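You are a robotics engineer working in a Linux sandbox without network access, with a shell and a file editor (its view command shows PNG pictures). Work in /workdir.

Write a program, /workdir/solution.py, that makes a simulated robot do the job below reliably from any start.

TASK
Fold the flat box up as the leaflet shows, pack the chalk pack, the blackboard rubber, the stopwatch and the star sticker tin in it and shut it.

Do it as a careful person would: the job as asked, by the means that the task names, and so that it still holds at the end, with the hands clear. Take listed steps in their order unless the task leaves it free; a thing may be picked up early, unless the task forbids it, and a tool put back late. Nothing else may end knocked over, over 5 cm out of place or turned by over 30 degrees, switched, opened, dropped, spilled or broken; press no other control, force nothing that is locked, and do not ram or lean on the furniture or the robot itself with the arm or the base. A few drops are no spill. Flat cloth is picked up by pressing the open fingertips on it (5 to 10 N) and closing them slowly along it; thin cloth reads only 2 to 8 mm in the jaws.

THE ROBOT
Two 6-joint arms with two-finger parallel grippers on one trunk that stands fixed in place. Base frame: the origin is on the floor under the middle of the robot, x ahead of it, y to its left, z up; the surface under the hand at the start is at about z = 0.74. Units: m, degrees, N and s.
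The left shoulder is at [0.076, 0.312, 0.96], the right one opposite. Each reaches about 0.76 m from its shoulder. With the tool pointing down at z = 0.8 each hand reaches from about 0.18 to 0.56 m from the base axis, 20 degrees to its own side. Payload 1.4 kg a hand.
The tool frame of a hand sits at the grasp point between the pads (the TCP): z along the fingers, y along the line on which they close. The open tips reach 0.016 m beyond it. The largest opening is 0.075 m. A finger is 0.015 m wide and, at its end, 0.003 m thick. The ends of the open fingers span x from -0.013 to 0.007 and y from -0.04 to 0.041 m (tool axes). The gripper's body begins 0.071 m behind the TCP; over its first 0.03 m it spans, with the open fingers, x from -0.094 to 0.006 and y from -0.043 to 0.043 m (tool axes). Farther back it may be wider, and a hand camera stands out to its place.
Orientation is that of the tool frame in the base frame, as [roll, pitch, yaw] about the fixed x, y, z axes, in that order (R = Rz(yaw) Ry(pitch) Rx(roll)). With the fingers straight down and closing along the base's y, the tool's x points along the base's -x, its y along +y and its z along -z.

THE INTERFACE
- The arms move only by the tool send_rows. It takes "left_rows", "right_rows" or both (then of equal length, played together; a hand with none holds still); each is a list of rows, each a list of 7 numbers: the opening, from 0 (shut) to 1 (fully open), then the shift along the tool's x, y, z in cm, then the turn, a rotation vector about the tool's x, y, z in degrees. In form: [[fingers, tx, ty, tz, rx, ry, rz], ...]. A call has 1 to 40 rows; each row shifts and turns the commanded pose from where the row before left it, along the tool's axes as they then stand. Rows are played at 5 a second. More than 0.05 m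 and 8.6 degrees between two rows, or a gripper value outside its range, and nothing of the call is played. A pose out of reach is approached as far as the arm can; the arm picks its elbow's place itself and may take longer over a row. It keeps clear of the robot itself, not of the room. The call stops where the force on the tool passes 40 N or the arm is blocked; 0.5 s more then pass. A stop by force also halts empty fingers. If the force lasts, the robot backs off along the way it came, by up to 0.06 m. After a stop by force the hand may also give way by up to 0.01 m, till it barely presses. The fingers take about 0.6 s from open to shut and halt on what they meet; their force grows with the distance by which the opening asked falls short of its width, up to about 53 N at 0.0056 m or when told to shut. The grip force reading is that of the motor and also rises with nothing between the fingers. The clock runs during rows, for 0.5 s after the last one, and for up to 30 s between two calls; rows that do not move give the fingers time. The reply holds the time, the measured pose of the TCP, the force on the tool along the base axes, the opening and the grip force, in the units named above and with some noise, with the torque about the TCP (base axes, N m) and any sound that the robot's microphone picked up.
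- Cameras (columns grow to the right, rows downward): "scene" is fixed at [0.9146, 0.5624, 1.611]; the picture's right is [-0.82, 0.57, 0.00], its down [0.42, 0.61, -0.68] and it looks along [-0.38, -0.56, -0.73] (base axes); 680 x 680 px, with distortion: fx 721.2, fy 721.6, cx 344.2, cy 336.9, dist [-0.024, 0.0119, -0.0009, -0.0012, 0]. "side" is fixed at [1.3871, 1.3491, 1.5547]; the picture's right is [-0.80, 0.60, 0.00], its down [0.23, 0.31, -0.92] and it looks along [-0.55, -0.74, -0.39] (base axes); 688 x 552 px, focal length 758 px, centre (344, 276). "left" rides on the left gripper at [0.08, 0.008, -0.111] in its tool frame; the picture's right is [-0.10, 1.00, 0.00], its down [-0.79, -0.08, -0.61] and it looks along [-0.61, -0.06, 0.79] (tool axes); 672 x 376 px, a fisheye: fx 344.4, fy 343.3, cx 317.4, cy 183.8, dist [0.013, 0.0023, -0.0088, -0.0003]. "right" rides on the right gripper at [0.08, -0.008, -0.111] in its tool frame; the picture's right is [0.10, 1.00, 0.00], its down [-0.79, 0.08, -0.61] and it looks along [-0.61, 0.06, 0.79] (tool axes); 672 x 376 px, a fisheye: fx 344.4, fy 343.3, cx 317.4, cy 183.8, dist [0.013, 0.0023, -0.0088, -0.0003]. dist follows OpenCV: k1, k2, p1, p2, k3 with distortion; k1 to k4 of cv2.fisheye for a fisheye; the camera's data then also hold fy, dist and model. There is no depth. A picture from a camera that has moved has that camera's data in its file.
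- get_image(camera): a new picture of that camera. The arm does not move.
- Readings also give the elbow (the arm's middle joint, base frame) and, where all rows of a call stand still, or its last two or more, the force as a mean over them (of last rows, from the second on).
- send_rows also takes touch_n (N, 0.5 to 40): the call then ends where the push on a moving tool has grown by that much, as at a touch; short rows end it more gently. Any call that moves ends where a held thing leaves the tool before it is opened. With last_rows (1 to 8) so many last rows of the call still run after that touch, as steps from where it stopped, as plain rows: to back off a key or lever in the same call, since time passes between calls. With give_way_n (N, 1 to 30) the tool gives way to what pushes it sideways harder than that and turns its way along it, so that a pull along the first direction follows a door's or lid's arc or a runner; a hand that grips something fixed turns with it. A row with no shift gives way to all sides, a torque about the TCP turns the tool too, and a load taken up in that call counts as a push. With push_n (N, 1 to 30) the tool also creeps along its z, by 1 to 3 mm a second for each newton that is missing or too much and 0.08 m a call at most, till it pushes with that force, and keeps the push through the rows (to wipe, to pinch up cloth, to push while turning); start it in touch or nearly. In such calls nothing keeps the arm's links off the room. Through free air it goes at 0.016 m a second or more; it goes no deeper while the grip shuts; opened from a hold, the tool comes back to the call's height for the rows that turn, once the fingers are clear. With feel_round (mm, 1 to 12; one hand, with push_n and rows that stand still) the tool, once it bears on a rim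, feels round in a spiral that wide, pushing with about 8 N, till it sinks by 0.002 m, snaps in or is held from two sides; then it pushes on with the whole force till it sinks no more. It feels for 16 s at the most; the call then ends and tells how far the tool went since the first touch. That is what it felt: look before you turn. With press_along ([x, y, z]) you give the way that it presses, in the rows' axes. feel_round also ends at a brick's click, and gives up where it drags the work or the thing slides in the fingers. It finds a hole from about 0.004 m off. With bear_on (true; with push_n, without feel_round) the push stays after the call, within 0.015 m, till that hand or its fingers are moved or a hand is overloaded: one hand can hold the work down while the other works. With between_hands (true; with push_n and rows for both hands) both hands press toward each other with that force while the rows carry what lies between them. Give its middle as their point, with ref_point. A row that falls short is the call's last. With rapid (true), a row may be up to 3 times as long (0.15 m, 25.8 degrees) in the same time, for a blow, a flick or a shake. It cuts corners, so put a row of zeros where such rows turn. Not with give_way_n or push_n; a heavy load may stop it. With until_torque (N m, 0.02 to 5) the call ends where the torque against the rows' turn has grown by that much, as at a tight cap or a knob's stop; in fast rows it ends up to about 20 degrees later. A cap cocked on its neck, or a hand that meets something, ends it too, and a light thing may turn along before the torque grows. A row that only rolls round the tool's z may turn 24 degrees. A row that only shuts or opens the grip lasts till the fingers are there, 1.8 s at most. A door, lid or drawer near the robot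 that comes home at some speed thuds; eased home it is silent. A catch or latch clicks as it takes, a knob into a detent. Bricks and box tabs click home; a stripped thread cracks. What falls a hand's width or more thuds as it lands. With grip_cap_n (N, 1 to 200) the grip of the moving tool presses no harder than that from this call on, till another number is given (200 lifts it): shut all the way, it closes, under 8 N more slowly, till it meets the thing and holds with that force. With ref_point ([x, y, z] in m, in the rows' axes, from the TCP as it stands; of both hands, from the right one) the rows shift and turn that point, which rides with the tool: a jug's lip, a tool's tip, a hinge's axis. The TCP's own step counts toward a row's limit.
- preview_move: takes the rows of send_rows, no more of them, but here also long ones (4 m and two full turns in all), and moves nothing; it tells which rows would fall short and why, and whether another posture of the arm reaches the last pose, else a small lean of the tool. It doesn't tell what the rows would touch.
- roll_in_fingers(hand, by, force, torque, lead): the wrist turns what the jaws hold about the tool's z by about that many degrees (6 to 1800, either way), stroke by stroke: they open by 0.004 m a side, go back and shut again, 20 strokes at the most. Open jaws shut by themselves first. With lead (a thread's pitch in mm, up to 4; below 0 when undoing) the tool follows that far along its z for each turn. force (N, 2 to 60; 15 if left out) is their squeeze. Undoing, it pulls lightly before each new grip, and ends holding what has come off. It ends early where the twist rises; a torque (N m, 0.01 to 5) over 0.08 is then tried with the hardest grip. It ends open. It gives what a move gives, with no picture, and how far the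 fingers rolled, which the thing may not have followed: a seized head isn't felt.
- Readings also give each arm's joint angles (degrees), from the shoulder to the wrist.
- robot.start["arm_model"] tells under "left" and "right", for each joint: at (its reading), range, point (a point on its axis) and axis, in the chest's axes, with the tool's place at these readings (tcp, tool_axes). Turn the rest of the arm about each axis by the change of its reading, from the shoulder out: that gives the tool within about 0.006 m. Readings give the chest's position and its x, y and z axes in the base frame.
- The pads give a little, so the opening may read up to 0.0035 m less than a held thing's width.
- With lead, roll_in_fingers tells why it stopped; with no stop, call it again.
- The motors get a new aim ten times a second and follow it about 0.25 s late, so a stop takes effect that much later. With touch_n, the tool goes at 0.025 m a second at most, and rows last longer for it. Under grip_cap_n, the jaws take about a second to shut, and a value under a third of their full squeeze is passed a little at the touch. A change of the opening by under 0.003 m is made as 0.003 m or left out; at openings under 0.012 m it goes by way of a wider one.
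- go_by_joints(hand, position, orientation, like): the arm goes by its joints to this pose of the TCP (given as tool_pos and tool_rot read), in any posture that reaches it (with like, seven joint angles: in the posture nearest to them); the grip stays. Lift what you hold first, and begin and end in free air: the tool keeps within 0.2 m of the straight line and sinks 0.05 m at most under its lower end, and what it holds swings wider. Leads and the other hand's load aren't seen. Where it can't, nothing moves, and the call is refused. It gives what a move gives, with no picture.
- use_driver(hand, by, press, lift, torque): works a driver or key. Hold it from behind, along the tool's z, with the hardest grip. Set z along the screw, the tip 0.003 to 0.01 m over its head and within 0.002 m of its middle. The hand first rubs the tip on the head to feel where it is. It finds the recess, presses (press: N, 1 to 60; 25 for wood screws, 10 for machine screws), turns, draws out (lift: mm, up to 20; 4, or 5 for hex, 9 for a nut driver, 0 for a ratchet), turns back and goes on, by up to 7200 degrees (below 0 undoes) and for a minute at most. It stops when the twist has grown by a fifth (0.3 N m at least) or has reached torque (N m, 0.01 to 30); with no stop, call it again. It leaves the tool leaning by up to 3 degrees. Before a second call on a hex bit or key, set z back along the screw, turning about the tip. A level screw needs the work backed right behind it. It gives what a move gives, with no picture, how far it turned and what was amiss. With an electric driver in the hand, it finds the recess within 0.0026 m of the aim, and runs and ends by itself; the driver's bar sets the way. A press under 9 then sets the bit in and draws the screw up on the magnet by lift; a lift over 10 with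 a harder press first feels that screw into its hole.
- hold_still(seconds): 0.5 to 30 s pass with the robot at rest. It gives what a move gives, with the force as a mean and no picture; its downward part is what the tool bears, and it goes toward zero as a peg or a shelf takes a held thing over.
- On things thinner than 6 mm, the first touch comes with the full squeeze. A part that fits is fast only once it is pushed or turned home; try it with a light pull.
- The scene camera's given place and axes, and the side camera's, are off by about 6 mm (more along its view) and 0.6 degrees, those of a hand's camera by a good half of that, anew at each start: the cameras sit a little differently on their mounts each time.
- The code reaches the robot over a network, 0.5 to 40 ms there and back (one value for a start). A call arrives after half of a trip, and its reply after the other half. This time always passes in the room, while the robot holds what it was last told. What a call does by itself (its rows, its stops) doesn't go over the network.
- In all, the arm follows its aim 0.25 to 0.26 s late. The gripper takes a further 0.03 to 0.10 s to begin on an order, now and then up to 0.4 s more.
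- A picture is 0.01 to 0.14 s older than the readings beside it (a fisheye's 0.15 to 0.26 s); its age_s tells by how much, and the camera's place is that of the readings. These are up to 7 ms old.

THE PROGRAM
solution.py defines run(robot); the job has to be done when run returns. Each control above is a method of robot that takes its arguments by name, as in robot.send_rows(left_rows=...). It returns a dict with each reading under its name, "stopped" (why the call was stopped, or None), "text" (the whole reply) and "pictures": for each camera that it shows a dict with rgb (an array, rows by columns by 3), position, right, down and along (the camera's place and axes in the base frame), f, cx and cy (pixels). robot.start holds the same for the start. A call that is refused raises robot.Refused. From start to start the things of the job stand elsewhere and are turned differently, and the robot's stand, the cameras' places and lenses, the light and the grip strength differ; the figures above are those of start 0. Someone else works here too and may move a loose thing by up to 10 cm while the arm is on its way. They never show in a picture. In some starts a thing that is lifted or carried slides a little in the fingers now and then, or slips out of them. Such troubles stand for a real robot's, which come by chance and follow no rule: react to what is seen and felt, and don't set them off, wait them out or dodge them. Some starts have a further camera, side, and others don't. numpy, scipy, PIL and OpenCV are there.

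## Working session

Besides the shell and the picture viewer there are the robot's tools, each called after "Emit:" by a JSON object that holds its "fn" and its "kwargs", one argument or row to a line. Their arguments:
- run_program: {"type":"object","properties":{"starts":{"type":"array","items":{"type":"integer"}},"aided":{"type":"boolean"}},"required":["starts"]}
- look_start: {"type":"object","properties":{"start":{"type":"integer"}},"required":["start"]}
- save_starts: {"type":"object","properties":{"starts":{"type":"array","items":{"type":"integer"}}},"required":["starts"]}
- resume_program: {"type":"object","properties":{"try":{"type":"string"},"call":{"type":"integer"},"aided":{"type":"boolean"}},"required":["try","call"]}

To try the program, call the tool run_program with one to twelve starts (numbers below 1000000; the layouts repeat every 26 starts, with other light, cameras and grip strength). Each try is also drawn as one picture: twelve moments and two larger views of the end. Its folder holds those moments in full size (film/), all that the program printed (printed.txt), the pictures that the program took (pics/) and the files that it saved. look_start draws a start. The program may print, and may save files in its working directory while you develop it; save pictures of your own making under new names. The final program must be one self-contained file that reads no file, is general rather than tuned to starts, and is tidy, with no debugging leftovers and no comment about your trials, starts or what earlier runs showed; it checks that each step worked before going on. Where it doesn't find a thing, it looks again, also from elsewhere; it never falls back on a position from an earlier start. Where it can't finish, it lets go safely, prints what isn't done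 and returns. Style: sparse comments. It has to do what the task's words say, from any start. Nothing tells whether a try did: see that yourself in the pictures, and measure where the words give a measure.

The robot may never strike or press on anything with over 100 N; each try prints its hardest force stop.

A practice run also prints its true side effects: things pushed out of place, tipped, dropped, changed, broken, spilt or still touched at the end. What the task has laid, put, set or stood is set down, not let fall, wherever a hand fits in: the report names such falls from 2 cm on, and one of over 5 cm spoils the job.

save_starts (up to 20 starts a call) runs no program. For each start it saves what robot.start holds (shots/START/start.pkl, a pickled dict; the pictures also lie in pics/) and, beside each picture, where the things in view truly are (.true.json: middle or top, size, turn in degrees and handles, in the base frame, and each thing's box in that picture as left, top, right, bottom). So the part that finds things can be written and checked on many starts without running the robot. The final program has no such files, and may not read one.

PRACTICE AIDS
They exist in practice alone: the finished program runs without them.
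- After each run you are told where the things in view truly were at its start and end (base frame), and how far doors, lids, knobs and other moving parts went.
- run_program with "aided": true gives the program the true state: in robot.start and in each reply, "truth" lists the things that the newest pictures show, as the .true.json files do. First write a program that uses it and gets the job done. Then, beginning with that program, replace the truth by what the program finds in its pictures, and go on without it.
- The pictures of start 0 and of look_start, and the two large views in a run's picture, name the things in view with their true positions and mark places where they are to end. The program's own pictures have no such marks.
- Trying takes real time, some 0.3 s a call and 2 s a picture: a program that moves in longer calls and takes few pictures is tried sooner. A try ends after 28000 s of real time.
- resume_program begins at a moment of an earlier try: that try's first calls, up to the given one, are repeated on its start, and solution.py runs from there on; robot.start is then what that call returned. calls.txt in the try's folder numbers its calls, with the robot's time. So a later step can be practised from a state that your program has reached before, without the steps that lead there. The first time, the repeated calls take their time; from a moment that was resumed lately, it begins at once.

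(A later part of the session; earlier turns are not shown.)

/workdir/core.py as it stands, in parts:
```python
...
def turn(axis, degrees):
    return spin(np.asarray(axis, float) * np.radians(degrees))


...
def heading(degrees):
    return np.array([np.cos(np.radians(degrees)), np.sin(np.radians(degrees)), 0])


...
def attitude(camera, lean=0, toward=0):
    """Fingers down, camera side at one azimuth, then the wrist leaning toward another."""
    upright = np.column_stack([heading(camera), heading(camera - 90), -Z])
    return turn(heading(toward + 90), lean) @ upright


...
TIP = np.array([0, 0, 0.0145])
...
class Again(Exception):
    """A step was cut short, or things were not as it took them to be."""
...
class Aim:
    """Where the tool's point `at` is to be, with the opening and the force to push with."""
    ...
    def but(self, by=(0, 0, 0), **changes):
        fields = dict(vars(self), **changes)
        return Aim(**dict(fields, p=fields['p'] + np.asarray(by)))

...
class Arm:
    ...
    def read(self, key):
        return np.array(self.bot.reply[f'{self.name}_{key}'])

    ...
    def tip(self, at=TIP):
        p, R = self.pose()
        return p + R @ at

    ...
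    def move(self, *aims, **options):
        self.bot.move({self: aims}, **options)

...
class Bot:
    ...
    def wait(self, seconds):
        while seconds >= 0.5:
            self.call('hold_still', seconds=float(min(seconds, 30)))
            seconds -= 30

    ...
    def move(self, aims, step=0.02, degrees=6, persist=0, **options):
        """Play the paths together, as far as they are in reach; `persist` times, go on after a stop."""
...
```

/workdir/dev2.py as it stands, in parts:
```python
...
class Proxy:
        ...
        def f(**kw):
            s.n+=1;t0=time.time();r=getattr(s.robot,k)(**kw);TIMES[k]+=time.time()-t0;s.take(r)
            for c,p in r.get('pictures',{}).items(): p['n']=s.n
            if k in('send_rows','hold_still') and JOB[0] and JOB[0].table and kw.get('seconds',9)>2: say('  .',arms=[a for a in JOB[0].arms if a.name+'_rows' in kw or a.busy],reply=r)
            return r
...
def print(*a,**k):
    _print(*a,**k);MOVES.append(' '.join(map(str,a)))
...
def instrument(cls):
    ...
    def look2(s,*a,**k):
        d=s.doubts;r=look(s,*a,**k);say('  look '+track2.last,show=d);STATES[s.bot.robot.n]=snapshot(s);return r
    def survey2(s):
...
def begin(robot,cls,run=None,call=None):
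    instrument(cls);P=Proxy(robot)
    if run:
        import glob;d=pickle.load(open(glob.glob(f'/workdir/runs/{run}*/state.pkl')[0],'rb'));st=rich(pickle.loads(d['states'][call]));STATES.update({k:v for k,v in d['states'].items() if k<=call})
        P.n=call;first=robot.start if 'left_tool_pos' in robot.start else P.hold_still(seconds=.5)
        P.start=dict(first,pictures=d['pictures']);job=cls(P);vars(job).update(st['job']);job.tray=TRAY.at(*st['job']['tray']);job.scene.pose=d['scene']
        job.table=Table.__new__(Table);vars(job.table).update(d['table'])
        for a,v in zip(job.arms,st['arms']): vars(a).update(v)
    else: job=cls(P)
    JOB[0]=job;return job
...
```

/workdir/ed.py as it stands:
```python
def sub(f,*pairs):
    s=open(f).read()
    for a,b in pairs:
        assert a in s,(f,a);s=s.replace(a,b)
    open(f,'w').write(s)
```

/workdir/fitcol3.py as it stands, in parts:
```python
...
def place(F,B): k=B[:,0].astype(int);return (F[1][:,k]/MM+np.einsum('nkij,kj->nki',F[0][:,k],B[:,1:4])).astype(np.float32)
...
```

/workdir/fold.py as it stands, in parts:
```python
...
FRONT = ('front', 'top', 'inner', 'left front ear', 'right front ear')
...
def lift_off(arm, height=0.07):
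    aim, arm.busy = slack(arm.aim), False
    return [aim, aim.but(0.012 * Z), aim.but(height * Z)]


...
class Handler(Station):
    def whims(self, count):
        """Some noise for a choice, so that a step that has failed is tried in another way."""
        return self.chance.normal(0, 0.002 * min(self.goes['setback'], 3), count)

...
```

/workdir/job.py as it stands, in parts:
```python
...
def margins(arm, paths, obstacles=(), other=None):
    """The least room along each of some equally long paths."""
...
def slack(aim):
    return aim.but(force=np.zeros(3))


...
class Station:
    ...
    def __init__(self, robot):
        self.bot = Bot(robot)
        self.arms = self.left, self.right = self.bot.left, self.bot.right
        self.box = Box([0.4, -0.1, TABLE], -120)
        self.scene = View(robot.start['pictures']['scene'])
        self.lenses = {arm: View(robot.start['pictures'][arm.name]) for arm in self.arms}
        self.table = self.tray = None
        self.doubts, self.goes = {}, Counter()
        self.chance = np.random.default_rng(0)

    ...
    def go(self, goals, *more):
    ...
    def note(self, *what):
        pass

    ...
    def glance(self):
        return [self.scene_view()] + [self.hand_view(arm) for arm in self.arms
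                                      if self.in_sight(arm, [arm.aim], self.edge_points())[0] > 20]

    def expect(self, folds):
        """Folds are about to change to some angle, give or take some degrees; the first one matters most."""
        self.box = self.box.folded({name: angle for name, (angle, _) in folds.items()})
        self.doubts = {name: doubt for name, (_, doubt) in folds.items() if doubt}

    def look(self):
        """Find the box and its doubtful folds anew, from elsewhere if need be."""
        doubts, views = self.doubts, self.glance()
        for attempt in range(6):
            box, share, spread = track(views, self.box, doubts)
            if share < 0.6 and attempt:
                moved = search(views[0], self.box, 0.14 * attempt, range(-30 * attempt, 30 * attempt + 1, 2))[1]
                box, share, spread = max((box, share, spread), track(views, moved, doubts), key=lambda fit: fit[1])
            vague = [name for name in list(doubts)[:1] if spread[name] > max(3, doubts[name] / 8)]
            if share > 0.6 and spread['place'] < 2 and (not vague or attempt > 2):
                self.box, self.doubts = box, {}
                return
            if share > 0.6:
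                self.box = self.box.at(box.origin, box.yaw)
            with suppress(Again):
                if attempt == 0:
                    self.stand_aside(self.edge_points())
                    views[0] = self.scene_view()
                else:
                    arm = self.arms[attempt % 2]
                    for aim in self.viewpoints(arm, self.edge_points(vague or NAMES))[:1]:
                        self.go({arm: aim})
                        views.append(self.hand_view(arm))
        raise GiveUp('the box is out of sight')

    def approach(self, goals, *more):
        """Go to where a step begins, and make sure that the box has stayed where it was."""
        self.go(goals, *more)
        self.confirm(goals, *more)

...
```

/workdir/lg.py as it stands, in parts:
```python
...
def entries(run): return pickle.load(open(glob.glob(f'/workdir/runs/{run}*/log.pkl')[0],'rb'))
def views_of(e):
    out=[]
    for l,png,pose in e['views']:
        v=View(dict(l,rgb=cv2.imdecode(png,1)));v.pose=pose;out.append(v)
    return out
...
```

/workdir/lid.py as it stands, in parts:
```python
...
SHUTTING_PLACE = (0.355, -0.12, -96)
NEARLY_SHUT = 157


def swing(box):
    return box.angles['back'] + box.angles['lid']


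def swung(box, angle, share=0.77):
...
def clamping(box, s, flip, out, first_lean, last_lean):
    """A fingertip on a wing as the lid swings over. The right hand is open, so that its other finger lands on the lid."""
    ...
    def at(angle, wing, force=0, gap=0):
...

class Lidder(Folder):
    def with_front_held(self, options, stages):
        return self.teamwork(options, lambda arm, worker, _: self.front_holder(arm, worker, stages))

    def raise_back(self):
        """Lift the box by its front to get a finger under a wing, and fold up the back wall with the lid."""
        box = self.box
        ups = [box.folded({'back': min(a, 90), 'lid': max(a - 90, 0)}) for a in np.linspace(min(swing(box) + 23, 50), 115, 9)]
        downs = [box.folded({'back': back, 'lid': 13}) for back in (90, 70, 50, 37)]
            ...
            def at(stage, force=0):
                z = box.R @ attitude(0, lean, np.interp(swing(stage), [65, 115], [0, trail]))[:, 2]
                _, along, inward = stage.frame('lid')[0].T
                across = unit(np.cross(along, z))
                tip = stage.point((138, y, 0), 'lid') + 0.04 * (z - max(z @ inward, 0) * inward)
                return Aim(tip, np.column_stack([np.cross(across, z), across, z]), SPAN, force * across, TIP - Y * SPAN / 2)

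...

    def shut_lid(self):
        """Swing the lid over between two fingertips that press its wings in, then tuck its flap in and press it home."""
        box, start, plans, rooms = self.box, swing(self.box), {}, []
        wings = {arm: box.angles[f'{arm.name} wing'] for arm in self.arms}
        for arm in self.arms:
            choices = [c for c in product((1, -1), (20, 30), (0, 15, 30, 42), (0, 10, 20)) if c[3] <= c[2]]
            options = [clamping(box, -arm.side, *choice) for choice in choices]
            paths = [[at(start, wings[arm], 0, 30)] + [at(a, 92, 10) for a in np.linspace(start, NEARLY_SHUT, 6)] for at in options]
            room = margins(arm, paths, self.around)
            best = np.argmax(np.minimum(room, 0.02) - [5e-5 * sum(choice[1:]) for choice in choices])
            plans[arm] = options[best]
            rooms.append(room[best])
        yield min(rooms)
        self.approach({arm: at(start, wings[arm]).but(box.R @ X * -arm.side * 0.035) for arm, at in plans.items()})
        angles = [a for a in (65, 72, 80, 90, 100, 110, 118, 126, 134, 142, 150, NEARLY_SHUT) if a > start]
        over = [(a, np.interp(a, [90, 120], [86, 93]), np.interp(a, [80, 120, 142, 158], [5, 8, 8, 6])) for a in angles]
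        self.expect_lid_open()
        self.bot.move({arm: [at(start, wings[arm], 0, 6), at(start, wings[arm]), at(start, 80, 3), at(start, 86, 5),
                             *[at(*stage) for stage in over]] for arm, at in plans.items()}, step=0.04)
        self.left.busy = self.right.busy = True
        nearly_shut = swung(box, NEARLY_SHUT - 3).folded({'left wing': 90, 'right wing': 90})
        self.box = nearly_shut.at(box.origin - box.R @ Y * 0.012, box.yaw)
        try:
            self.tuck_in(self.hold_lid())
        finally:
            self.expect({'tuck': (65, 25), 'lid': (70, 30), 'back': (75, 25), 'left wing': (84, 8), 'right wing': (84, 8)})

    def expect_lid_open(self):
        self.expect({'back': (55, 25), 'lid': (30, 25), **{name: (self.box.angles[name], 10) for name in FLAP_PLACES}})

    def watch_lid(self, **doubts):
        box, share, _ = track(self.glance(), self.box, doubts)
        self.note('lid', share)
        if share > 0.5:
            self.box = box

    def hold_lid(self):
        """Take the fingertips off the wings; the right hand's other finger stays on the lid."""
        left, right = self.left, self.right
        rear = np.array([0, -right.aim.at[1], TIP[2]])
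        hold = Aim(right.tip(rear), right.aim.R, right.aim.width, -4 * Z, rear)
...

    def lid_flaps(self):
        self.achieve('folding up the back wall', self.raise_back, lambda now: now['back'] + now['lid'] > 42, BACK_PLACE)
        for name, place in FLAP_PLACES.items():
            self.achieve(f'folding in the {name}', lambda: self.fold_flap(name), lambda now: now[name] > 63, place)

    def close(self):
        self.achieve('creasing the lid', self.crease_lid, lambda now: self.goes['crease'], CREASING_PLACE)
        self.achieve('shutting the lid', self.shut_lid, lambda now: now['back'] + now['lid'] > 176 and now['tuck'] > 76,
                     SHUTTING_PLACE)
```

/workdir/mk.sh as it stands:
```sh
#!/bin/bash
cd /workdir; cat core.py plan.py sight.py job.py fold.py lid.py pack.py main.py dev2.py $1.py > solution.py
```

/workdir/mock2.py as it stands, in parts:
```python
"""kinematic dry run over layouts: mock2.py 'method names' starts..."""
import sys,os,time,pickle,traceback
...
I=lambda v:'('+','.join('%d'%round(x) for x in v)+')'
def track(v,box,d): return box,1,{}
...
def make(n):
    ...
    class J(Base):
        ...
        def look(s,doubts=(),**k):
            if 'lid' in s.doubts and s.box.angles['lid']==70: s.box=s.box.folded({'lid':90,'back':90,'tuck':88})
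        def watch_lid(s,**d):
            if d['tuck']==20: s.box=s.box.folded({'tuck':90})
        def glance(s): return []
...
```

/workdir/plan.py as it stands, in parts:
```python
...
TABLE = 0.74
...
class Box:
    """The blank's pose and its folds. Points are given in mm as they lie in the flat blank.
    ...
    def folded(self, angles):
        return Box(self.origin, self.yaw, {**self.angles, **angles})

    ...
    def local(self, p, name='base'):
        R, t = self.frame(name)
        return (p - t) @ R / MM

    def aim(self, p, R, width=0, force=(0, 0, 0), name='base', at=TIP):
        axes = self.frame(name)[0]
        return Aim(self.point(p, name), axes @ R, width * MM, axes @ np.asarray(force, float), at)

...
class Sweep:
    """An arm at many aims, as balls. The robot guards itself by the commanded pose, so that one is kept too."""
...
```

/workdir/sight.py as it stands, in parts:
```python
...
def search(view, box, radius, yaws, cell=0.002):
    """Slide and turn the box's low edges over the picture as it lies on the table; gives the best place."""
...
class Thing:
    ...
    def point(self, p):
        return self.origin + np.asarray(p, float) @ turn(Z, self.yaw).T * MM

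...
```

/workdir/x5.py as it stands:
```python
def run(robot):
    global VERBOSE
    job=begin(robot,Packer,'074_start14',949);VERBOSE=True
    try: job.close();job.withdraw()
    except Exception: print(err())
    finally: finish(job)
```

```bash
cd /workdir && cat lg.py show.py; cat v/mock_a.txt | cut -c1-260
```

```text
"""replay tracker log: lg.py run [idx...] ; draws last listed"""
import glob
exec(open('/workdir/vt.py').read())
SHORT={'left side':'Ls','right side':'Rs','left front ear':'LF','right front ear':'RF','left back ear':'LB','right back ear':'RB','front':'F','inner':'I','back':'B','lid':'lid','tuck':'tk','left wing':'Lw','right wing':'Rw'}
LONG={'front':'front wall','top':'wall top','inner':'inner wall','back':'back wall','tuck':'lid flap','left wing':'left lid wing','right wing':'right lid wing'}
I=lambda v:'('+','.join('%d'%round(x) for x in v)+')'
def entries(run): return pickle.load(open(glob.glob(f'/workdir/runs/{run}*/log.pkl')[0],'rb'))
def views_of(e):
    out=[]
    for l,png,pose in e['views']:
        v=View(dict(l,rgb=cv2.imdecode(png,1)));v.pose=pose;out.append(v)
    return out
def diff(b,e):
    if not e['truth']: return I([*b.origin[:2]*1000,b.yaw])+''.join(f' {SHORT[k]}={b.angles[k]:.0f}' for k in e['doubts'])
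    T=Box(*e['truth'][1:]);o=f"d{I(b.local(T.origin)[:2])}{wrap(T.yaw-b.yaw):+.0f}"
    for k in SHORT:
        fr='flat box '+LONG.get(k,k) in e['fresh']
        if k in e['doubts'] or fr and abs(T.angles[k]-b.angles[k])>3.5: o+=f" {SHORT[k]}={b.angles[k]:.0f}/{T.angles[k]:.0f}{'' if fr else '?'}"
    return o
if __name__=='__main__':
    E=entries(sys.argv[1]);idx=[int(a) for a in sys.argv[2:]] or range(len(E))
    for i in idx:
        e=E[i];vs=views_of(e);t0=time.time();b,s,sp=track(vs,Box(*e['prior'][1:]),e['doubts'])
        print(i,'#',e['n'],'prior',diff(Box(*e['prior'][1:]),e),'->',diff(b,e),f'v{len(vs)} s{s:.2f}',{SHORT.get(k,k):round(float(v),1) for k,v in sp.items() if k in e['doubts'] or k=='place'},f'{time.time()-t0:.1f}s')
    sheet([draw(v,b) for v in vs],n=2,w=640,h=420)
import sys,pickle,glob,cv2,numpy as np
run=sorted(glob.glob('runs/*'))[-1] if len(sys.argv)<2 or sys.argv[1]=='-' else sorted(glob.glob(f'runs/{sys.argv[1]}*'))[0]
fs=sorted(glob.glob(run+'/film/*.png'));idx=[int(a) for a in sys.argv[2:]] or range(len(fs))
ims=[]
for i in idx:
    im=cv2.imread(fs[i])[40:340,170:490].copy();cv2.putText(im,fs[i].split('/')[-1][:-4],(3,14),0,.45,(0,255,255),1);ims.append(im)
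n=3 if len(ims)>4 else 2
while len(ims)%n: ims.append(0*ims[0])
cv2.imwrite('v/a.png',np.vstack([np.hstack(ims[i:i+n]) for i in range(0,len(ims),n)]));print([f.split('/')[-1] for f in fs])
0: |lbd 14(380,-140,-129) |rs 20 |ls 17 |rfec 20(385,-120,-151) |lfec 16(395,-110,-157) |rbe 20 |lbe 20 |fwc 13(390,-135,-143) |fw 19(387,-131,-143) |bwc 17(388,-120,-124) |rw 20 |tc 20(370,-115,-128) |lwc 17(350,-100,-84) [470c 35e 24s]
1: |lbd -3(350,-190,-141) |rsc 10(360,-190,-135) |lsc 1(350,-180,-147) |rfec 5(365,-140,-154) |lfec 20(355,-130,-157) |rbe 20 |lbe 20 |fwc 14(360,-145,-146) |fw 20(357,-141,-146) |bwc 1(338,-170,-130) |rwc 20(340,-145,-134) |t 13 |lwc 5(320,-140,-81) [498c 233
2: |lbd 15(380,-150,-129) |rs 20 |ls 19 |rfec 20(385,-120,-151) |lfec 20(365,-110,-154) |rbe 20 |lbe 20 |fwc 13(390,-135,-143) |fw 19(387,-131,-143) |bwc 17(388,-120,-124) |rw 20 |tc 20(370,-115,-128) |lwc 17(350,-100,-84) [490c 38e 25s]
3: |lbd 15(379,-121,-128) |rs 18 |ls 19 |rfec 20(385,-120,-151) |lfec 11(395,-100,-154) |rbe 20 |lbe 20 |fwc 14(380,-125,-146) |fw 20(377,-121,-146) |bwc 13(378,-120,-124) |rw 20 |tc 20(370,-115,-128) |lwc 17(350,-100,-84) [476c 30e 19s]
4: |lbd 17(380,-120,-126) |rs 20 |ls 19 |rfec 20(385,-120,-151) |lfec 9(375,-130,-157) |rbe 20 |lbe 20 |fwc 13(380,-125,-143) |fw 19(377,-121,-143) |bwc 14(388,-110,-124) |rw 20 |tc 20(370,-115,-128) |lwc 17(350,-100,-84) [470c 30e 21s]
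5: |lbd 15(380,-170,-132) |rs 19 |lsc 10(380,-190,-129) |rfec 20(375,-120,-148) |lfe 4 |rbe 20 |lbe 20 |fw 15 |fw 20(372,-116,-148) |bwc 17(388,-150,-127) |rw 9 |tc 14(360,-115,-131) |lwc -1(320,-130,-90) [460c 79e 25s]
6: |lbdddd 15(380,-150,-129) |rs 20 |ls 18 |rfec 18(375,-150,-148) |lfec 20(355,-140,-154) |rbe 20 |lbe 18 |fwc 13(390,-135,-143) |fw 19(387,-131,-143) |bwc 17(388,-120,-124) |rw 20 |tc 20(370,-115,-128) |lwc 8(330,-100,-84) [534c 41e 24s]
7: |lbd 19(390,-150,-129) |rs 20 |ls 19 |rfec 20(385,-120,-151) |lfec 9(405,-130,-154) |rbe 20 |lbe 20 |fw 18 |fw 20(403,-126,-154) |bwc 17(388,-120,-124) |rw 20 |tc 20(370,-115,-128) |lwc 17(350,-100,-84) [464c 27e 18s]
8: |lbd 2(370,-100,-135) |rsc 11(380,-60,-129) |lsc 17(360,-120,-144) |rfec 13(385,-120,-154) |lfe 5 |rbe 20 |lbe 20 |fw 5 |fw 20(383,-116,-154) |bwc 8(358,-100,-121) |rw 20 |t 13 |lwc 17(350,-100,-84) [442c 81e 26s]
9: |lbd 17(390,-150,-129) |rs 20 |ls 12 |rfec 20(395,-120,-148) |lfec 9(405,-160,-154) |rbe 20 |lbe 20 |fw 18 |fw 20(403,-156,-154) |bwc 17(388,-120,-124) |rw 20 |tc 20(370,-115,-128) |lwc 12(380,-140,-90) [464c 60e 24s]
10: |lbd 19(382,-171,-129) |rs 20 |ls 17 |rfec 20(375,-160,-145) |lfecc 8(405,-170,-136) |rbec 20(385,-140,-142) |lbe 20 |fw 13 |fw 17(382,-136,-142) |bwc 17(388,-120,-124) |rw 20 |tc 19(380,-115,-128) |lwc 12(390,-110,-90) [488c 73e 35s]
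11: |lbdd 19(390,-190,-126) |rs 20 |ls 17 |rfec 6(375,-150,-133) |lfec 9(405,-190,-139) |rbec 20(355,-140,-145) |lbe 20 |fw 14 |fw 20(352,-136,-145) |bwc 17(378,-130,-124) |rwc 20(350,-125,-128) |t 15 |lwc 7(370,-140,-93) [482c 80e 33s]
12: |lbd 18(390,-150,-129) |rs 20 |ls 19 |rfec 20(385,-120,-151) |lfe 3 |rbe 20 |lbe 20 |fw 16 |fw 20(383,-116,-151) |bwc 17(388,-120,-124) |rw 20 |tc 20(370,-115,-128) |lwc 17(350,-100,-84) [452c 28e 17s]
13: |lbdd 19(380,-130,-129) |rs 18 |ls 17 |rfec 20(385,-120,-151) |lfec 10(385,-100,-154) |rbe 20 |lbe 20 |fwc 13(380,-125,-143) |fw 19(377,-121,-143) |bwc 17(388,-120,-124) |rw 20 |tc 20(370,-115,-128) |lwc 17(350,-100,-84) [486c 31e 20s]
14: |lbd 15(380,-150,-132) |rs 15 |ls 13 |rfec 18(375,-120,-151) |lfec 9(375,-130,-157) |rbe 20 |lbe 20 |fwc 13(390,-135,-143) |fw 19(387,-131,-143) |bwc 17(388,-120,-124) |rw 20 |tc 20(370,-115,-128) |lwc 11(360,-130,-87) [466c 43e 21s]
15: |lbddd 18(380,-170,-99) |rsc 7(370,-130,-132) |ls 3 |rfec 18(375,-120,-151) |lfec 12(355,-100,-157) |rbe 20 |lbe 20 |fwc 13(370,-125,-143) |fw 19(367,-121,-143) |bwc 20(388,-110,-121) |rw 14 |tc 20(370,-115,-128) |lwc 8(310,-100,-84) [520c 84e 29s]
16: |lbdd 17(380,-120,-126) |rs 20 |ls 19 |rfec 20(385,-110,-151) |lfe 3 |rbe 20 |lbe 18 |fw 15 |fw 20(383,-106,-151) |bwc 14(388,-110,-124) |rw 20 |tc 20(370,-115,-128) |lwc 8(360,-100,-87) [466c 30e 19s]
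17: |lbd 18(390,-150,-129) |rs 20 |ls 18 |rfec 20(385,-120,-151) |lfe 3 |rbe 20 |lbe 20 |fw 16 |fw 20(383,-116,-151) |bwc 17(388,-120,-124) |rw 20 |tc 20(370,-115,-128) |lwc 12(370,-120,-84) [452c 28e 18s]
18: |lbddd 19(388,-138,-128) |rs 20 |ls 17 |rfec 14(385,-100,-151) |lfe 3 |rbe 20 |lbe 20 |fw 12 |fw 20(383,-96,-151) |bwc 20(388,-100,-121) |rwc 11(350,-115,-131) |t 18 |lwc 17(350,-100,-84) [470c 46e 19s]
19: |lbd 19(401,-148,-126) |rs 16 |ls 17 |rfec 20(425,-140,-148) |lfec 17(425,-150,-151) |rbe 20 |lbe 20 |fw 18 |fw 13(423,-146,-151) |bwc 12(398,-130,-121) |rwc 20(410,-105,-122) |tc 20(420,-125,-137) |lwc 12(420,-130,-90) [456c 56e 19s]
20: |lbdd 9(370,-180,-138) |rsc 8(380,-180,-138) |ls 13 |rfec 13(385,-120,-154) |lfec 9(375,-130,-157) |rbe 20 |lbe 20 |fwc 13(390,-135,-143) |fw 19(387,-131,-143) |bwc 10(388,-150,-136) |rw 20 |t 20 |lwc 17(350,-100,-84) [464c 32e 18s]
21: |lb 13 |rs 19 |ls 19 |rfec 20(385,-120,-151) |lfec 9(405,-130,-154) |rbe 20 |lbe 20 |fw 18 |fw 20(403,-126,-154) |bwc 17(388,-120,-124) |rw 20 |tc 20(370,-115,-128) |lwc 17(350,-100,-84) [448c 25e 16s]
22: |lbdddd 19(380,-190,-126) |rs 16 |ls 17 |rfec 20(385,-190,-145) |lfe -1 |rbec 20(365,-150,-139) |lbe 20 |fw 12 |fw 16(362,-146,-139) |bwc 15(378,-130,-124) |rw 11 |tc 17(360,-125,-128) |lwc 12(340,-110,-87) [512c 48e 26s]
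23: |lbd 17(393,-168,-121) |rs 20 |ls 16 |rfec 20(385,-120,-151) |lfe 3 |rbe 20 |lbe 20 |fw 16 |fw 20(383,-116,-151) |bwc 17(388,-120,-124) |rw 20 |tc 20(370,-115,-128) |lwc 17(350,-100,-84) [454c 28e 17s]
24: |lbddd 19(389,-174,-127) |rs 20 |ls 17 |rfec 19(385,-150,-139) |lfec 15(405,-180,-157) |rbe 20 |lbe 20 |fwc 11(390,-145,-137) |fw 20(387,-141,-137) |bw 14 |rw 20 |t 18 |lwc 17(350,-100,-84) [480c 31e 19s]
25: |lbdd 15(388,-160,-136) |rs 11 |lsc 7(380,-160,-126) |rfec 20(375,-160,-148) |lfec 3(365,-140,-148) |rbe 20 |lbe 20 |fw 15 |fw 20(362,-136,-148) |bwc 17(388,-120,-124) |rw 20 |tc 20(370,-115,-128) |lwc 8(330,-130,-81) [486c 65e 31s]
```

```bash
cd /workdir && export OMP_NUM_THREADS=1 OPENBLAS_NUM_THREADS=1
python lg.py 075 2>&1 | cut -c1-250
```

```text
0 # 970 prior d(0,13)+1 lid=64/66 tk=69/68 -> d(4,3)-1 lid=63/66 tk=69/68 v3 s0.72 {'place': 1.1, 'lid': 1.2, 'tk': 3.3} 1.1s
1 # 983 prior d(4,3)-1 B=92/90? lid=63/66 tk=69/68 -> d(3,2)-1 B=94/90? lid=63/66 tk=68/68 v3 s0.74 {'place': 1.1, 'B': 1.1, 'lid': 1.1, 'tk': 1.6} 1.0s
2 # 1007 prior d(-1,15)-7 B=75/90? lid=70/85 tk=65/46 Lw=84/88 Rw=84/88 -> d(3,1)-0 B=94/90? lid=82/85 tk=61/46 Lw=67/88 Rw=69/88 v3 s0.74 {'place': 1.1, 'B': 2.1, 'lid': 0.9, 'tk': 11.8, 'Lw': 6.5, 'Rw': 4.7} 2.4s
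3 # 1014 prior d(3,1)-0 B=75/90 lid=70/85 tk=65/46 Lw=84/88? Rw=84/88 -> d(4,1)-0 B=94/90 lid=82/85 tk=45/46 Lw=67/88? Rw=69/88 v3 s0.77 {'place': 1.1, 'B': 27.7, 'lid': 0.9, 'tk': 4.0, 'Lw': 8.5, 'Rw': 4.4} 2.4s
4 # 1018 prior d(4,1)-0 B=75/90? lid=70/85 tk=65/46 Lw=84/88 Rw=84/88 -> d(3,2)-1 B=94/90? lid=83/85 tk=53/46 Lw=66/88 Rw=70/88 v4 s0.75 {'place': 1.0, 'B': 2.1, 'lid': 1.0, 'tk': 3.6, 'Lw': 8.2, 'Rw': 4.4} 3.1s
5 # 1024 prior d(3,2)-1 B=75/90? lid=70/85 tk=65/46 Lw=84/88? Rw=84/88 -> d(4,4)-1 B=49/90? lid=70/85 tk=105/46 Lw=97/88? Rw=77/88 v5 s0.40 {'place': 1.2, 'B': 5.9, 'lid': 3.8, 'tk': 33.3, 'Lw': 9.0, 'Rw': 8.5} 4.6s
6 # 1024 prior d(7,0)-1 B=75/90? lid=70/85 tk=65/46 Lw=84/88? Rw=84/88 -> d(4,3)-1 B=50/90? lid=70/85 tk=104/46 Lw=97/88? Rw=91/88 v5 s0.40 {'place': 1.2, 'B': 4.1, 'lid': 3.5, 'tk': 34.6, 'Lw': 8.9, 'Rw': 9.8} 4.8s
7 # 1030 prior d(3,2)-1 B=75/90? lid=70/85 tk=65/46 Lw=84/88 Rw=84/88 -> d(4,4)-1 B=49/90? lid=72/85 tk=80/46 Lw=100/88 Rw=80/88 v6 s0.40 {'place': 1.0, 'B': 1.7, 'lid': 4.8, 'tk': 14.6, 'Lw': 8.5, 'Rw': 7.3} 5.5s
8 # 1030 prior d(7,0)-1 B=75/90? lid=70/85 tk=65/46 Lw=84/88 Rw=84/88 -> d(4,4)-1 B=49/90? lid=72/85 tk=80/46 Lw=100/88 Rw=80/88 v6 s0.40 {'place': 1.1, 'B': 1.8, 'lid': 4.7, 'tk': 14.7, 'Lw': 8.4, 'Rw': 7.4} 5.7s
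9 # 1036 prior d(3,2)-1 B=75/90? lid=70/85 tk=65/46 Lw=84/88 Rw=84/88 -> d(5,-3)-1 Ls=94/90 Rs=86/90 B=56/90? lid=72/85 tk=106/46 Lw=81/88 Rw=81/88 v7 s0.38 {'place': 1.1, 'B': 4.6, 'lid': 1.5, 'tk': 4.4, 'Lw': 7.8, 'Rw': 3.5} 6.9s
10 # 1036 prior d(7,0)-1 B=75/90? lid=70/85 tk=65/46 Lw=84/88 Rw=84/88 -> d(5,-3)-1 Ls=94/90 Rs=86/90 B=56/90? lid=72/85 tk=106/46 Lw=81/88 Rw=81/88 v7 s0.38 {'place': 1.1, 'B': 4.6, 'lid': 1.5, 'tk': 4.4, 'Lw': 7.8, 'Rw': 3.5} 6.6s
```

View /workdir/v/a.png

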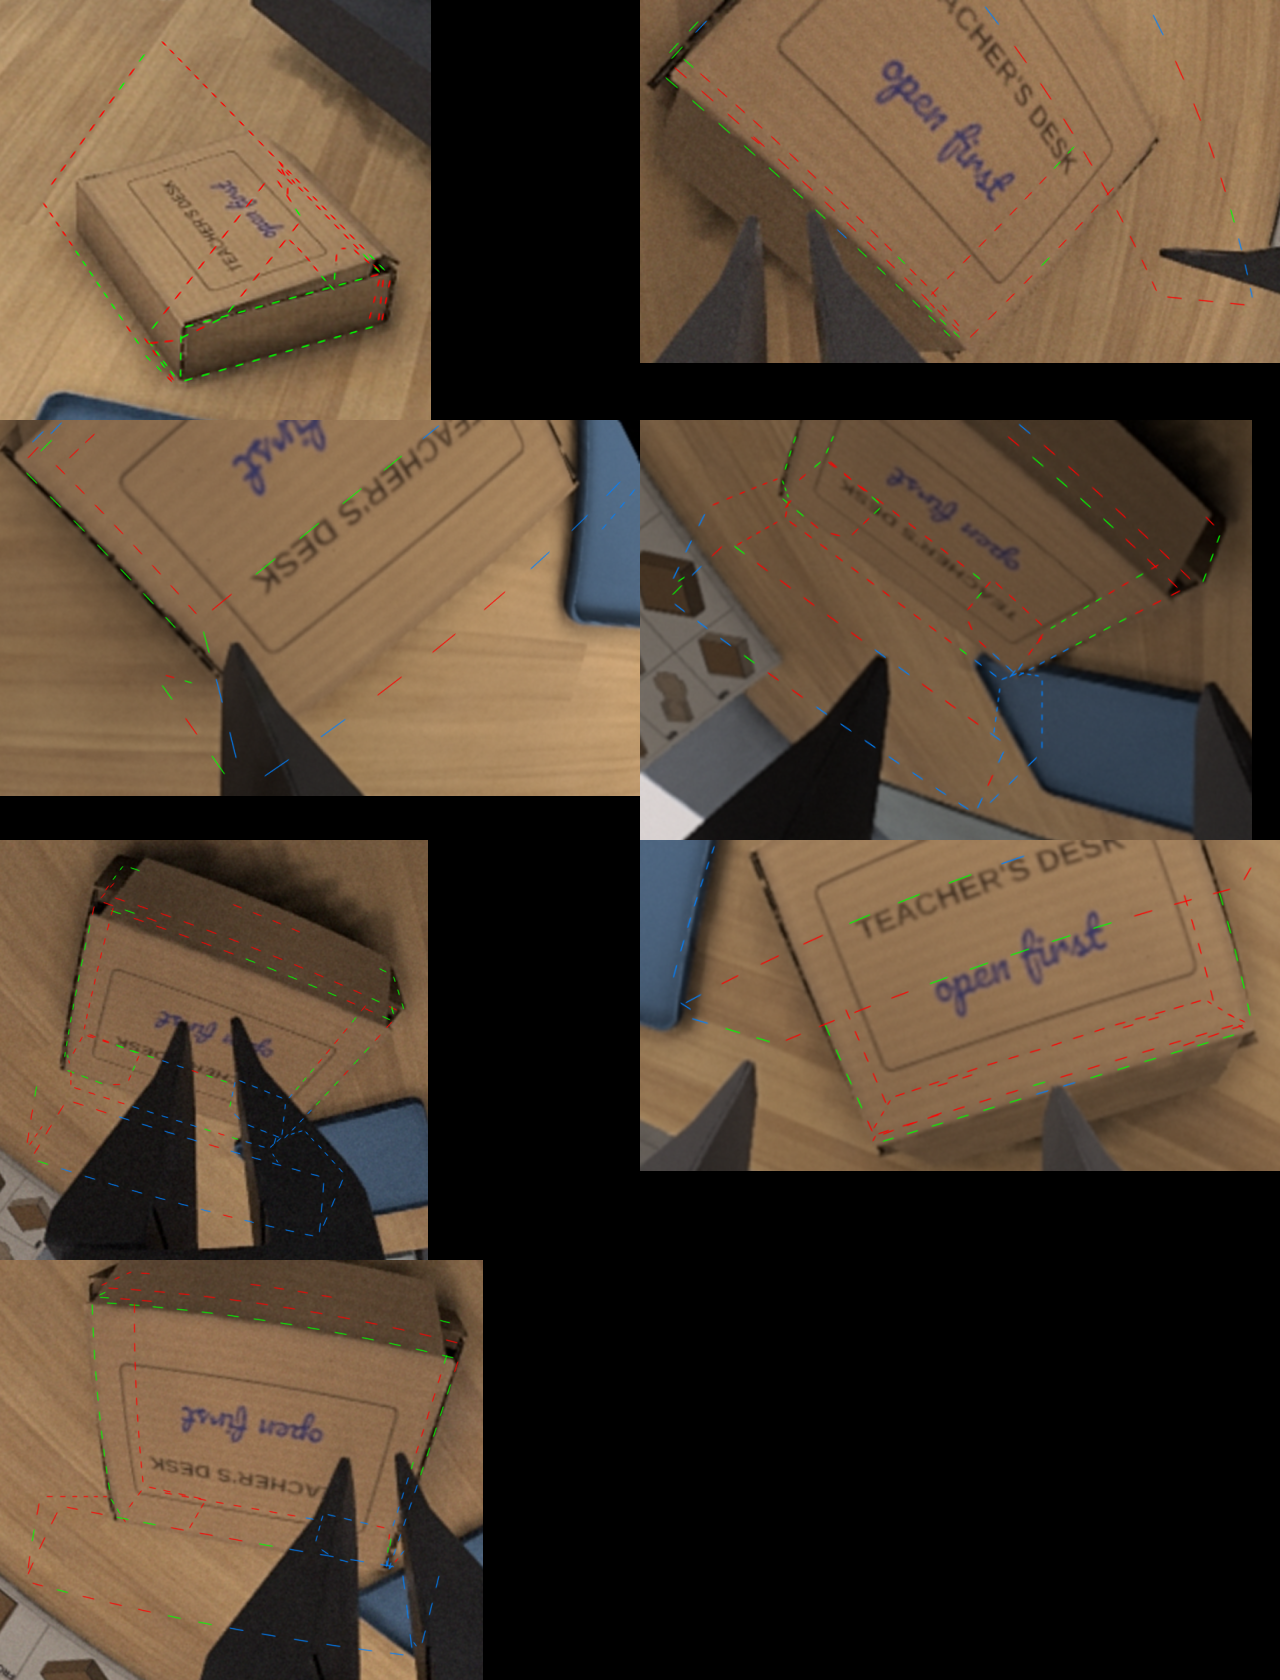

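```bash
cd /workdir && export OMP_NUM_THREADS=1 OPENBLAS_NUM_THREADS=1 && cat > p1.py <<'E'
from ed import sub
s=open('job.py').read()
a=s.index("    def expect(self, folds):");b=s.index("            if share > 0.6:\n")
s=s[:a]+'''    def expect(self, *outcomes):
        """In each outcome, the likeliest first, folds come to some angle give or take some degrees; its first fold matters most."""
        self.outcomes = outcomes
        self.box = self.box.folded({name: angle for name, (angle, _) in outcomes[0].items()})

    def fit(self, views, place):
        """The outcome that fits best: the share of its edges that were found, the box, and what is still vague."""
        fits = []
        for folds in self.outcomes:
            doubts = {name: doubt for name, (_, doubt) in folds.items() if doubt}
            box, share, spread = track(views, place.folded({name: angle for name, (angle, _) in folds.items()}), doubts)
            vague = [name for name in list(doubts)[:1] if spread[name] > max(3, doubts[name] / 8)]
            fits.append((share * (spread['place'] < 2), box, vague))
        return max(fits, key=lambda fit: fit[0])

    def look(self):
        """Find the box and its doubtful folds anew, from elsewhere if need be."""
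        views = self.glance()
        for attempt in range(6):
            share, box, vague = fit = self.fit(views, self.box)
            if share < 0.6 and attempt:
                moved = search(views[0], self.box, 0.14 * attempt, range(-30 * attempt, 30 * attempt + 1, 2))[1]
                share, box, vague = max(fit, self.fit(views, moved), key=lambda fit: fit[0])
            if share > 0.6 and (not vague or attempt > 2):
                self.box, self.outcomes = box, [{}]
                return
'''+s[b:]
s=s.replace("self.doubts, self.goes = {}, Counter()","self.outcomes, self.goes = [{}], Counter()")
open('job.py','w').write(s)
sub('dev2.py',("d=s.doubts;r=look","d=s.outcomes[0];r=look"))
sub('mock2.py',("if 'lid' in s.doubts and s.box.angles['lid']==70: s.box=s.box.folded({'lid':90,'back':90,'tuck':88})\n        def watch_lid(s,**d):\n            if d['tuck']==20: s.box=s.box.folded({'tuck':90})","pass\n        def watch_lid(s,*d): pass"))

s=open('lid.py').read()
a=s.index("    def shut_lid(self):");b=s.index("    def lid_flaps(")
s=s[:a]+'''    def shut_lid(self):
        """Swing the lid over between two fingertips that press its wings in, then tuck its flap in and press it home."""
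        left, right, wings_in = self.left, self.right, swing(self.box) > 135
        box, plans, rooms = self.box.folded({'back': 46, 'lid': 20} if wings_in else {}), {}, []
        start, wings = swing(box), {arm: box.angles[f'{arm.name} wing'] for arm in self.arms}
        for arm in self.arms:
            choices = [c for c in product((1, -1), (20, 30), (0, 15, 30, 42), (0, 10, 20)) if c[3] <= c[2]]
            options = [clamping(box, -arm.side, *choice) for choice in choices]
            paths = [[at(start, wings[arm], 0, 30)] + [at(a, 92, 10) for a in np.linspace(start, NEARLY_SHUT, 6)] for at in options]
            room = margins(arm, paths, self.around)
            best = np.argmax(np.minimum(room, 0.02) - [5e-5 * sum(choice[1:]) for choice in choices] + self.whims(len(room)))
            plans[arm] = options[best]
            rooms.append(room[best])
        yield min(rooms)
        if wings_in:
            hold = on_rear_finger(plans[right](NEARLY_SHUT, 92))
            self.approach({right: slack(hold).but(0.05 * Z)})
            right.move(slack(hold))
        else:
            self.approach({arm: at(start, wings[arm]).but(box.R @ X * -arm.side * 0.035) for arm, at in plans.items()})
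            angles = [a for a in (65, 72, 80, 90, 100, 110, 118, 126, 134, 142, 150, NEARLY_SHUT) if a > start]
            over = [(a, np.interp(a, [90, 120], [86, 93]), np.interp(a, [80, 120, 142, 158], [5, 8, 8, 6])) for a in angles]
            self.expect(AJAR, FLAP_OUT, OPEN)
            self.box = self.box.at(box.origin - box.R @ Y * 0.006, box.yaw)
            self.bot.move({arm: [at(start, wings[arm], 0, 6), at(start, wings[arm]), at(start, 80, 3), at(start, 86, 5),
                                 *[at(*stage) for stage in over]] for arm, at in plans.items()}, step=0.04)
            hold, away = on_rear_finger(right.aim.but(p=right.tip(right.aim.at))), slack(left.aim)
            eased = hold.but(R=right.aim.R)
            right.move(eased.but(force=right.aim.force * [1, 1, 0] - 4 * Z))
            self.bot.move({right: [eased, hold], left: [away, away.but(-0.025 * box.R @ X)]})
        right.busy = True
        self.tuck_in(hold)

    def watch_lid(self, *outcomes):
        self.expect(*outcomes)
        share, box, _ = self.fit(self.glance(), self.box)
        self.note('lid', share, box.angles['lid'] / 1000, box.angles['tuck'] / 1000)
        if share < 0.55 or swing(box) < 135:
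            raise Again('the lid is not where it should be')
        self.box = box
        return box.local(box.point((0, 338.5, 0), 'tuck'))[1:]

    def tuck_in(self, hold):
        """The right hand holds the lid while the left one, as a blade, takes the flap's edge down behind the front wall."""
        left, right, forward = self.left, self.right, -self.box.R @ Y

        def holding(lid, force, push=0):
            return hold.but(Z * (TABLE + 0.054 + 0.064 * heading(lid)[0] - hold.p[2]), force=push * forward - force * Z)

        def blade(choice, y, z, force=0):
            return self.box.aim((choice[0], y, z), attitude(*choice[1:], -90), 0, (0, force, 0))

        self.watch_lid(AJAR, FLAP_OUT, OPEN)
        choices = list(product((-30, -45, -60), (165, 180, 195), (8, 12, 16)))
        paths = [[blade(choice, -116, 85), blade(choice, -70, 75, 4), blade(choice, -71, 46, 4)] for choice in choices]
        room = margins(left, paths, self.around, Sweep(right, [hold, holding(80, 12, 3)]))
        choice = choices[np.argmax(np.minimum(room, 0.015) - [3e-4 * abs(lean - 13) + 1e-4 * abs(camera - 180) - 5e-5 * x
                                                              for x, camera, lean in choices])]
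        self.note('guide', room.max(), *np.array(choice) / 1000)
        right.move(holding(65, 4 * (swing(self.box) < 160)))
        self.go({left: blade(choice, -116, 85)})
        y, z = self.watch_lid(AJAR, FLAP_OUT)
        if z < 68:
            left.move(blade(choice, y - 14, 85), blade(choice, y - 14, z - 8), blade(choice, y - 2, z - 8), blade(choice, -93, z - 4, 5),
                      blade(choice, -93, 74, 4), blade(choice, -93, 78), blade(choice, -116, 85), step=0.008)
            y, z = self.watch_lid(AJAR, FLAP_OUT)
        lid, height = swing(self.box) - 90, right.tip(hold.at)[2]
        left.move(blade(choice, y - 14, z - 8), blade(choice, y - 3, z - 8))
        self.expect(FLAP_OUT, AJAR, SHUT, OPEN)
        for force in (4, 7, 10):
            self.bot.move({left: [blade(choice, -69, z - 13, force)], right: [holding(lid, 3 + force / 2, force / 2)]}, step=0.008)
            if self.box.local(left.tip())[1] > -72:
                break
        self.bot.move({left: [blade(choice, -71, 46, force)], right: [holding(77, 11, force / 2)]}, step=0.006)
        for weight in (15, 19, 23, 27):
            if lid + np.degrees((height - right.tip(hold.at)[2]) / 0.064) < 81:
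                right.move(holding(80, weight, force / 2))
        self.bot.move({left: [blade(choice, -76, 47), blade(choice, -79, 62), blade(choice, -112, 90)], right: [holding(82, 12, 1)]}, step=0.008)
        self.expect(SHUT, FLAP_OUT, AJAR, OPEN)
        right.move(holding(92, 20, 1))
        self.bot.wait(15)
        right.move(*lift_off(right))

'''+s[b:]
s=s.replace('''NEARLY_SHUT = 157
''','''NEARLY_SHUT = 157
WINGS_IN = {'back': (91, 0), 'left wing': (88, 0), 'right wing': (88, 0)}
SHUT = {**WINGS_IN, 'lid': (91, 0), 'tuck': (88, 0)}
FLAP_OUT = {**WINGS_IN, 'lid': (83, 3), 'tuck': (50, 12)}
AJAR = {**WINGS_IN, 'lid': (65, 8), 'tuck': (68, 12)}
OPEN = {'back': (52, 15), 'lid': (32, 15), 'tuck': (70, 10), 'left wing': (72, 8), 'right wing': (72, 8)}
''')
s=s.replace('''class Lidder(Folder):''','''def on_rear_finger(aim):
    """The open right hand pressing the lid with its rear finger, the other one turned off the wing."""
    rear = np.array([0, -aim.at[1], TIP[2]])
    return Aim(aim.tcp + aim.R @ rear, turn(Z, 15) @ aim.R, aim.width, -4 * Z, rear)


class Lidder(Folder):''')
open('lid.py','w').write(s)
E
python p1.py; cat > t9.py <<'E'
import sys;sys.argv=['','']
exec(open('lg.py').read().split("if __name__")[0])
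s=open('lid.py').read();exec(s[s.index('WINGS_IN ='):s.index('def swing')])
for run,idx in(('075',(0,1,2,3,5,7,9)),('074_start20',(-1,)),('074_start14',(-1,))):
    E=entries(run)
    for i in idx:
        e=E[i];vs=views_of(e);b0=Box(*e['prior'][1:]);T=Box(*e['truth'][1:]);o=f"{run} {i} v{len(vs)} true {T.angles['lid']:.0f},{T.angles['tuck']:.0f}:"
        for f in(SHUT,FLAP_OUT,AJAR,OPEN):
            b,s,sp=track(vs,b0.folded({k:a for k,(a,_) in f.items()}),{k:d for k,(_,d) in f.items() if d});o+=f" | {s:.2f} {I([b.angles[k] for k in('back','lid','tuck')])}"
        print(o)
E
python t9.py
```

```text
075 0 v3 true 66,68: | 0.52 (92,91,88) | 0.54 (92,84,71) | 0.74 (92,63,68) | 0.51 (74,41,74)
075 1 v3 true 66,68: | 0.39 (91,91,88) | 0.53 (93,84,56) | 0.76 (93,64,68) | 0.43 (70,53,70)
075 2 v3 true 85,46: | 0.58 (93,90,88) | 0.76 (92,83,53) | 0.73 (93,83,84) | 0.43 (85,21,56)
075 3 v3 true 85,46: | 0.57 (93,90,88) | 0.78 (93,83,45) | 0.79 (93,82,45) | 0.45 (64,42,62)
075 5 v5 true 85,46: | 0.55 (92,90,88) | 0.78 (92,84,42) | 0.64 (93,83,84) | 0.44 (79,34,64)
075 7 v6 true 85,46: | 0.63 (91,87,88) | 0.80 (92,84,44) | 0.70 (93,83,84) | 0.43 (79,37,60)
075 9 v7 true 85,46: | 0.63 (91,87,88) | 0.80 (92,84,44) | 0.65 (93,83,78) | 0.42 (73,46,63)
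074_start20 -1 v7 true 92,88: | 0.80 (89,91,88) | 0.76 (92,88,55) | 0.66 (90,78,76) | 0.55 (86,22,64)
074_start14 -1 v3 true 85,46: | 0.63 (92,90,88) | 0.74 (92,83,41) | 0.74 (92,82,82) | 0.44 (80,24,70)
```

```bash
cd /workdir && export OMP_NUM_THREADS=1 OPENBLAS_NUM_THREADS=1 && cat > p1.py <<'E'
from ed import sub
sub('lid.py',("lambda now: now['back'] + now['lid'] > 176 and now['tuck'] > 76,\n                     SHUTTING_PLACE)","lambda now: now['back'] + now['lid'] > 178, SHUTTING_PLACE, 5)"),
("""        self.expect(*outcomes)
        share, box, _ = self.fit(self.glance(), self.box)""","""        self.expect(AJAR, FLAP_OUT, SHUT, OPEN)
        share, box, _ = self.fit(self.glance(), self.box)"""),
("def watch_lid(self, *outcomes):\n","def watch_lid(self):\n        \"\"\"Where the flap's edge is, across the front wall and upward.\"\"\"\n"),
("share < 0.55 or swing(box) < 135:","share < 0.55 or not 135 < swing(box) < 179:"),
("        self.watch_lid(AJAR, FLAP_OUT, OPEN)\n","        self.watch_lid()\n"),
("        y, z = self.watch_lid(AJAR, FLAP_OUT)\n        if","        y, z = self.watch_lid()\n        if"),
("            y, z = self.watch_lid(AJAR, FLAP_OUT)\n","            y, z = self.watch_lid()\n        if z < 62:\n            raise Again('the flap stays down outside')\n"),
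)
sub('mock2.py',("def watch_lid(s,*d): pass","def watch_lid(s): s.expect(AJAR);return -90,87"))
sub('dev2.py',("""vars(job).update(st['job']);job.tray""","""vars(job).update(st['job']);job.outcomes=[{}];job.tray"""))
E
python p1.py; ./mk.sh x5; python mock2.py "state(j,'074_start14',949);j.close()" 14
```

```text
14: |cl |sl g(9,-60,165,16) 9(349,-120,272) [40c 1e 1s]
```

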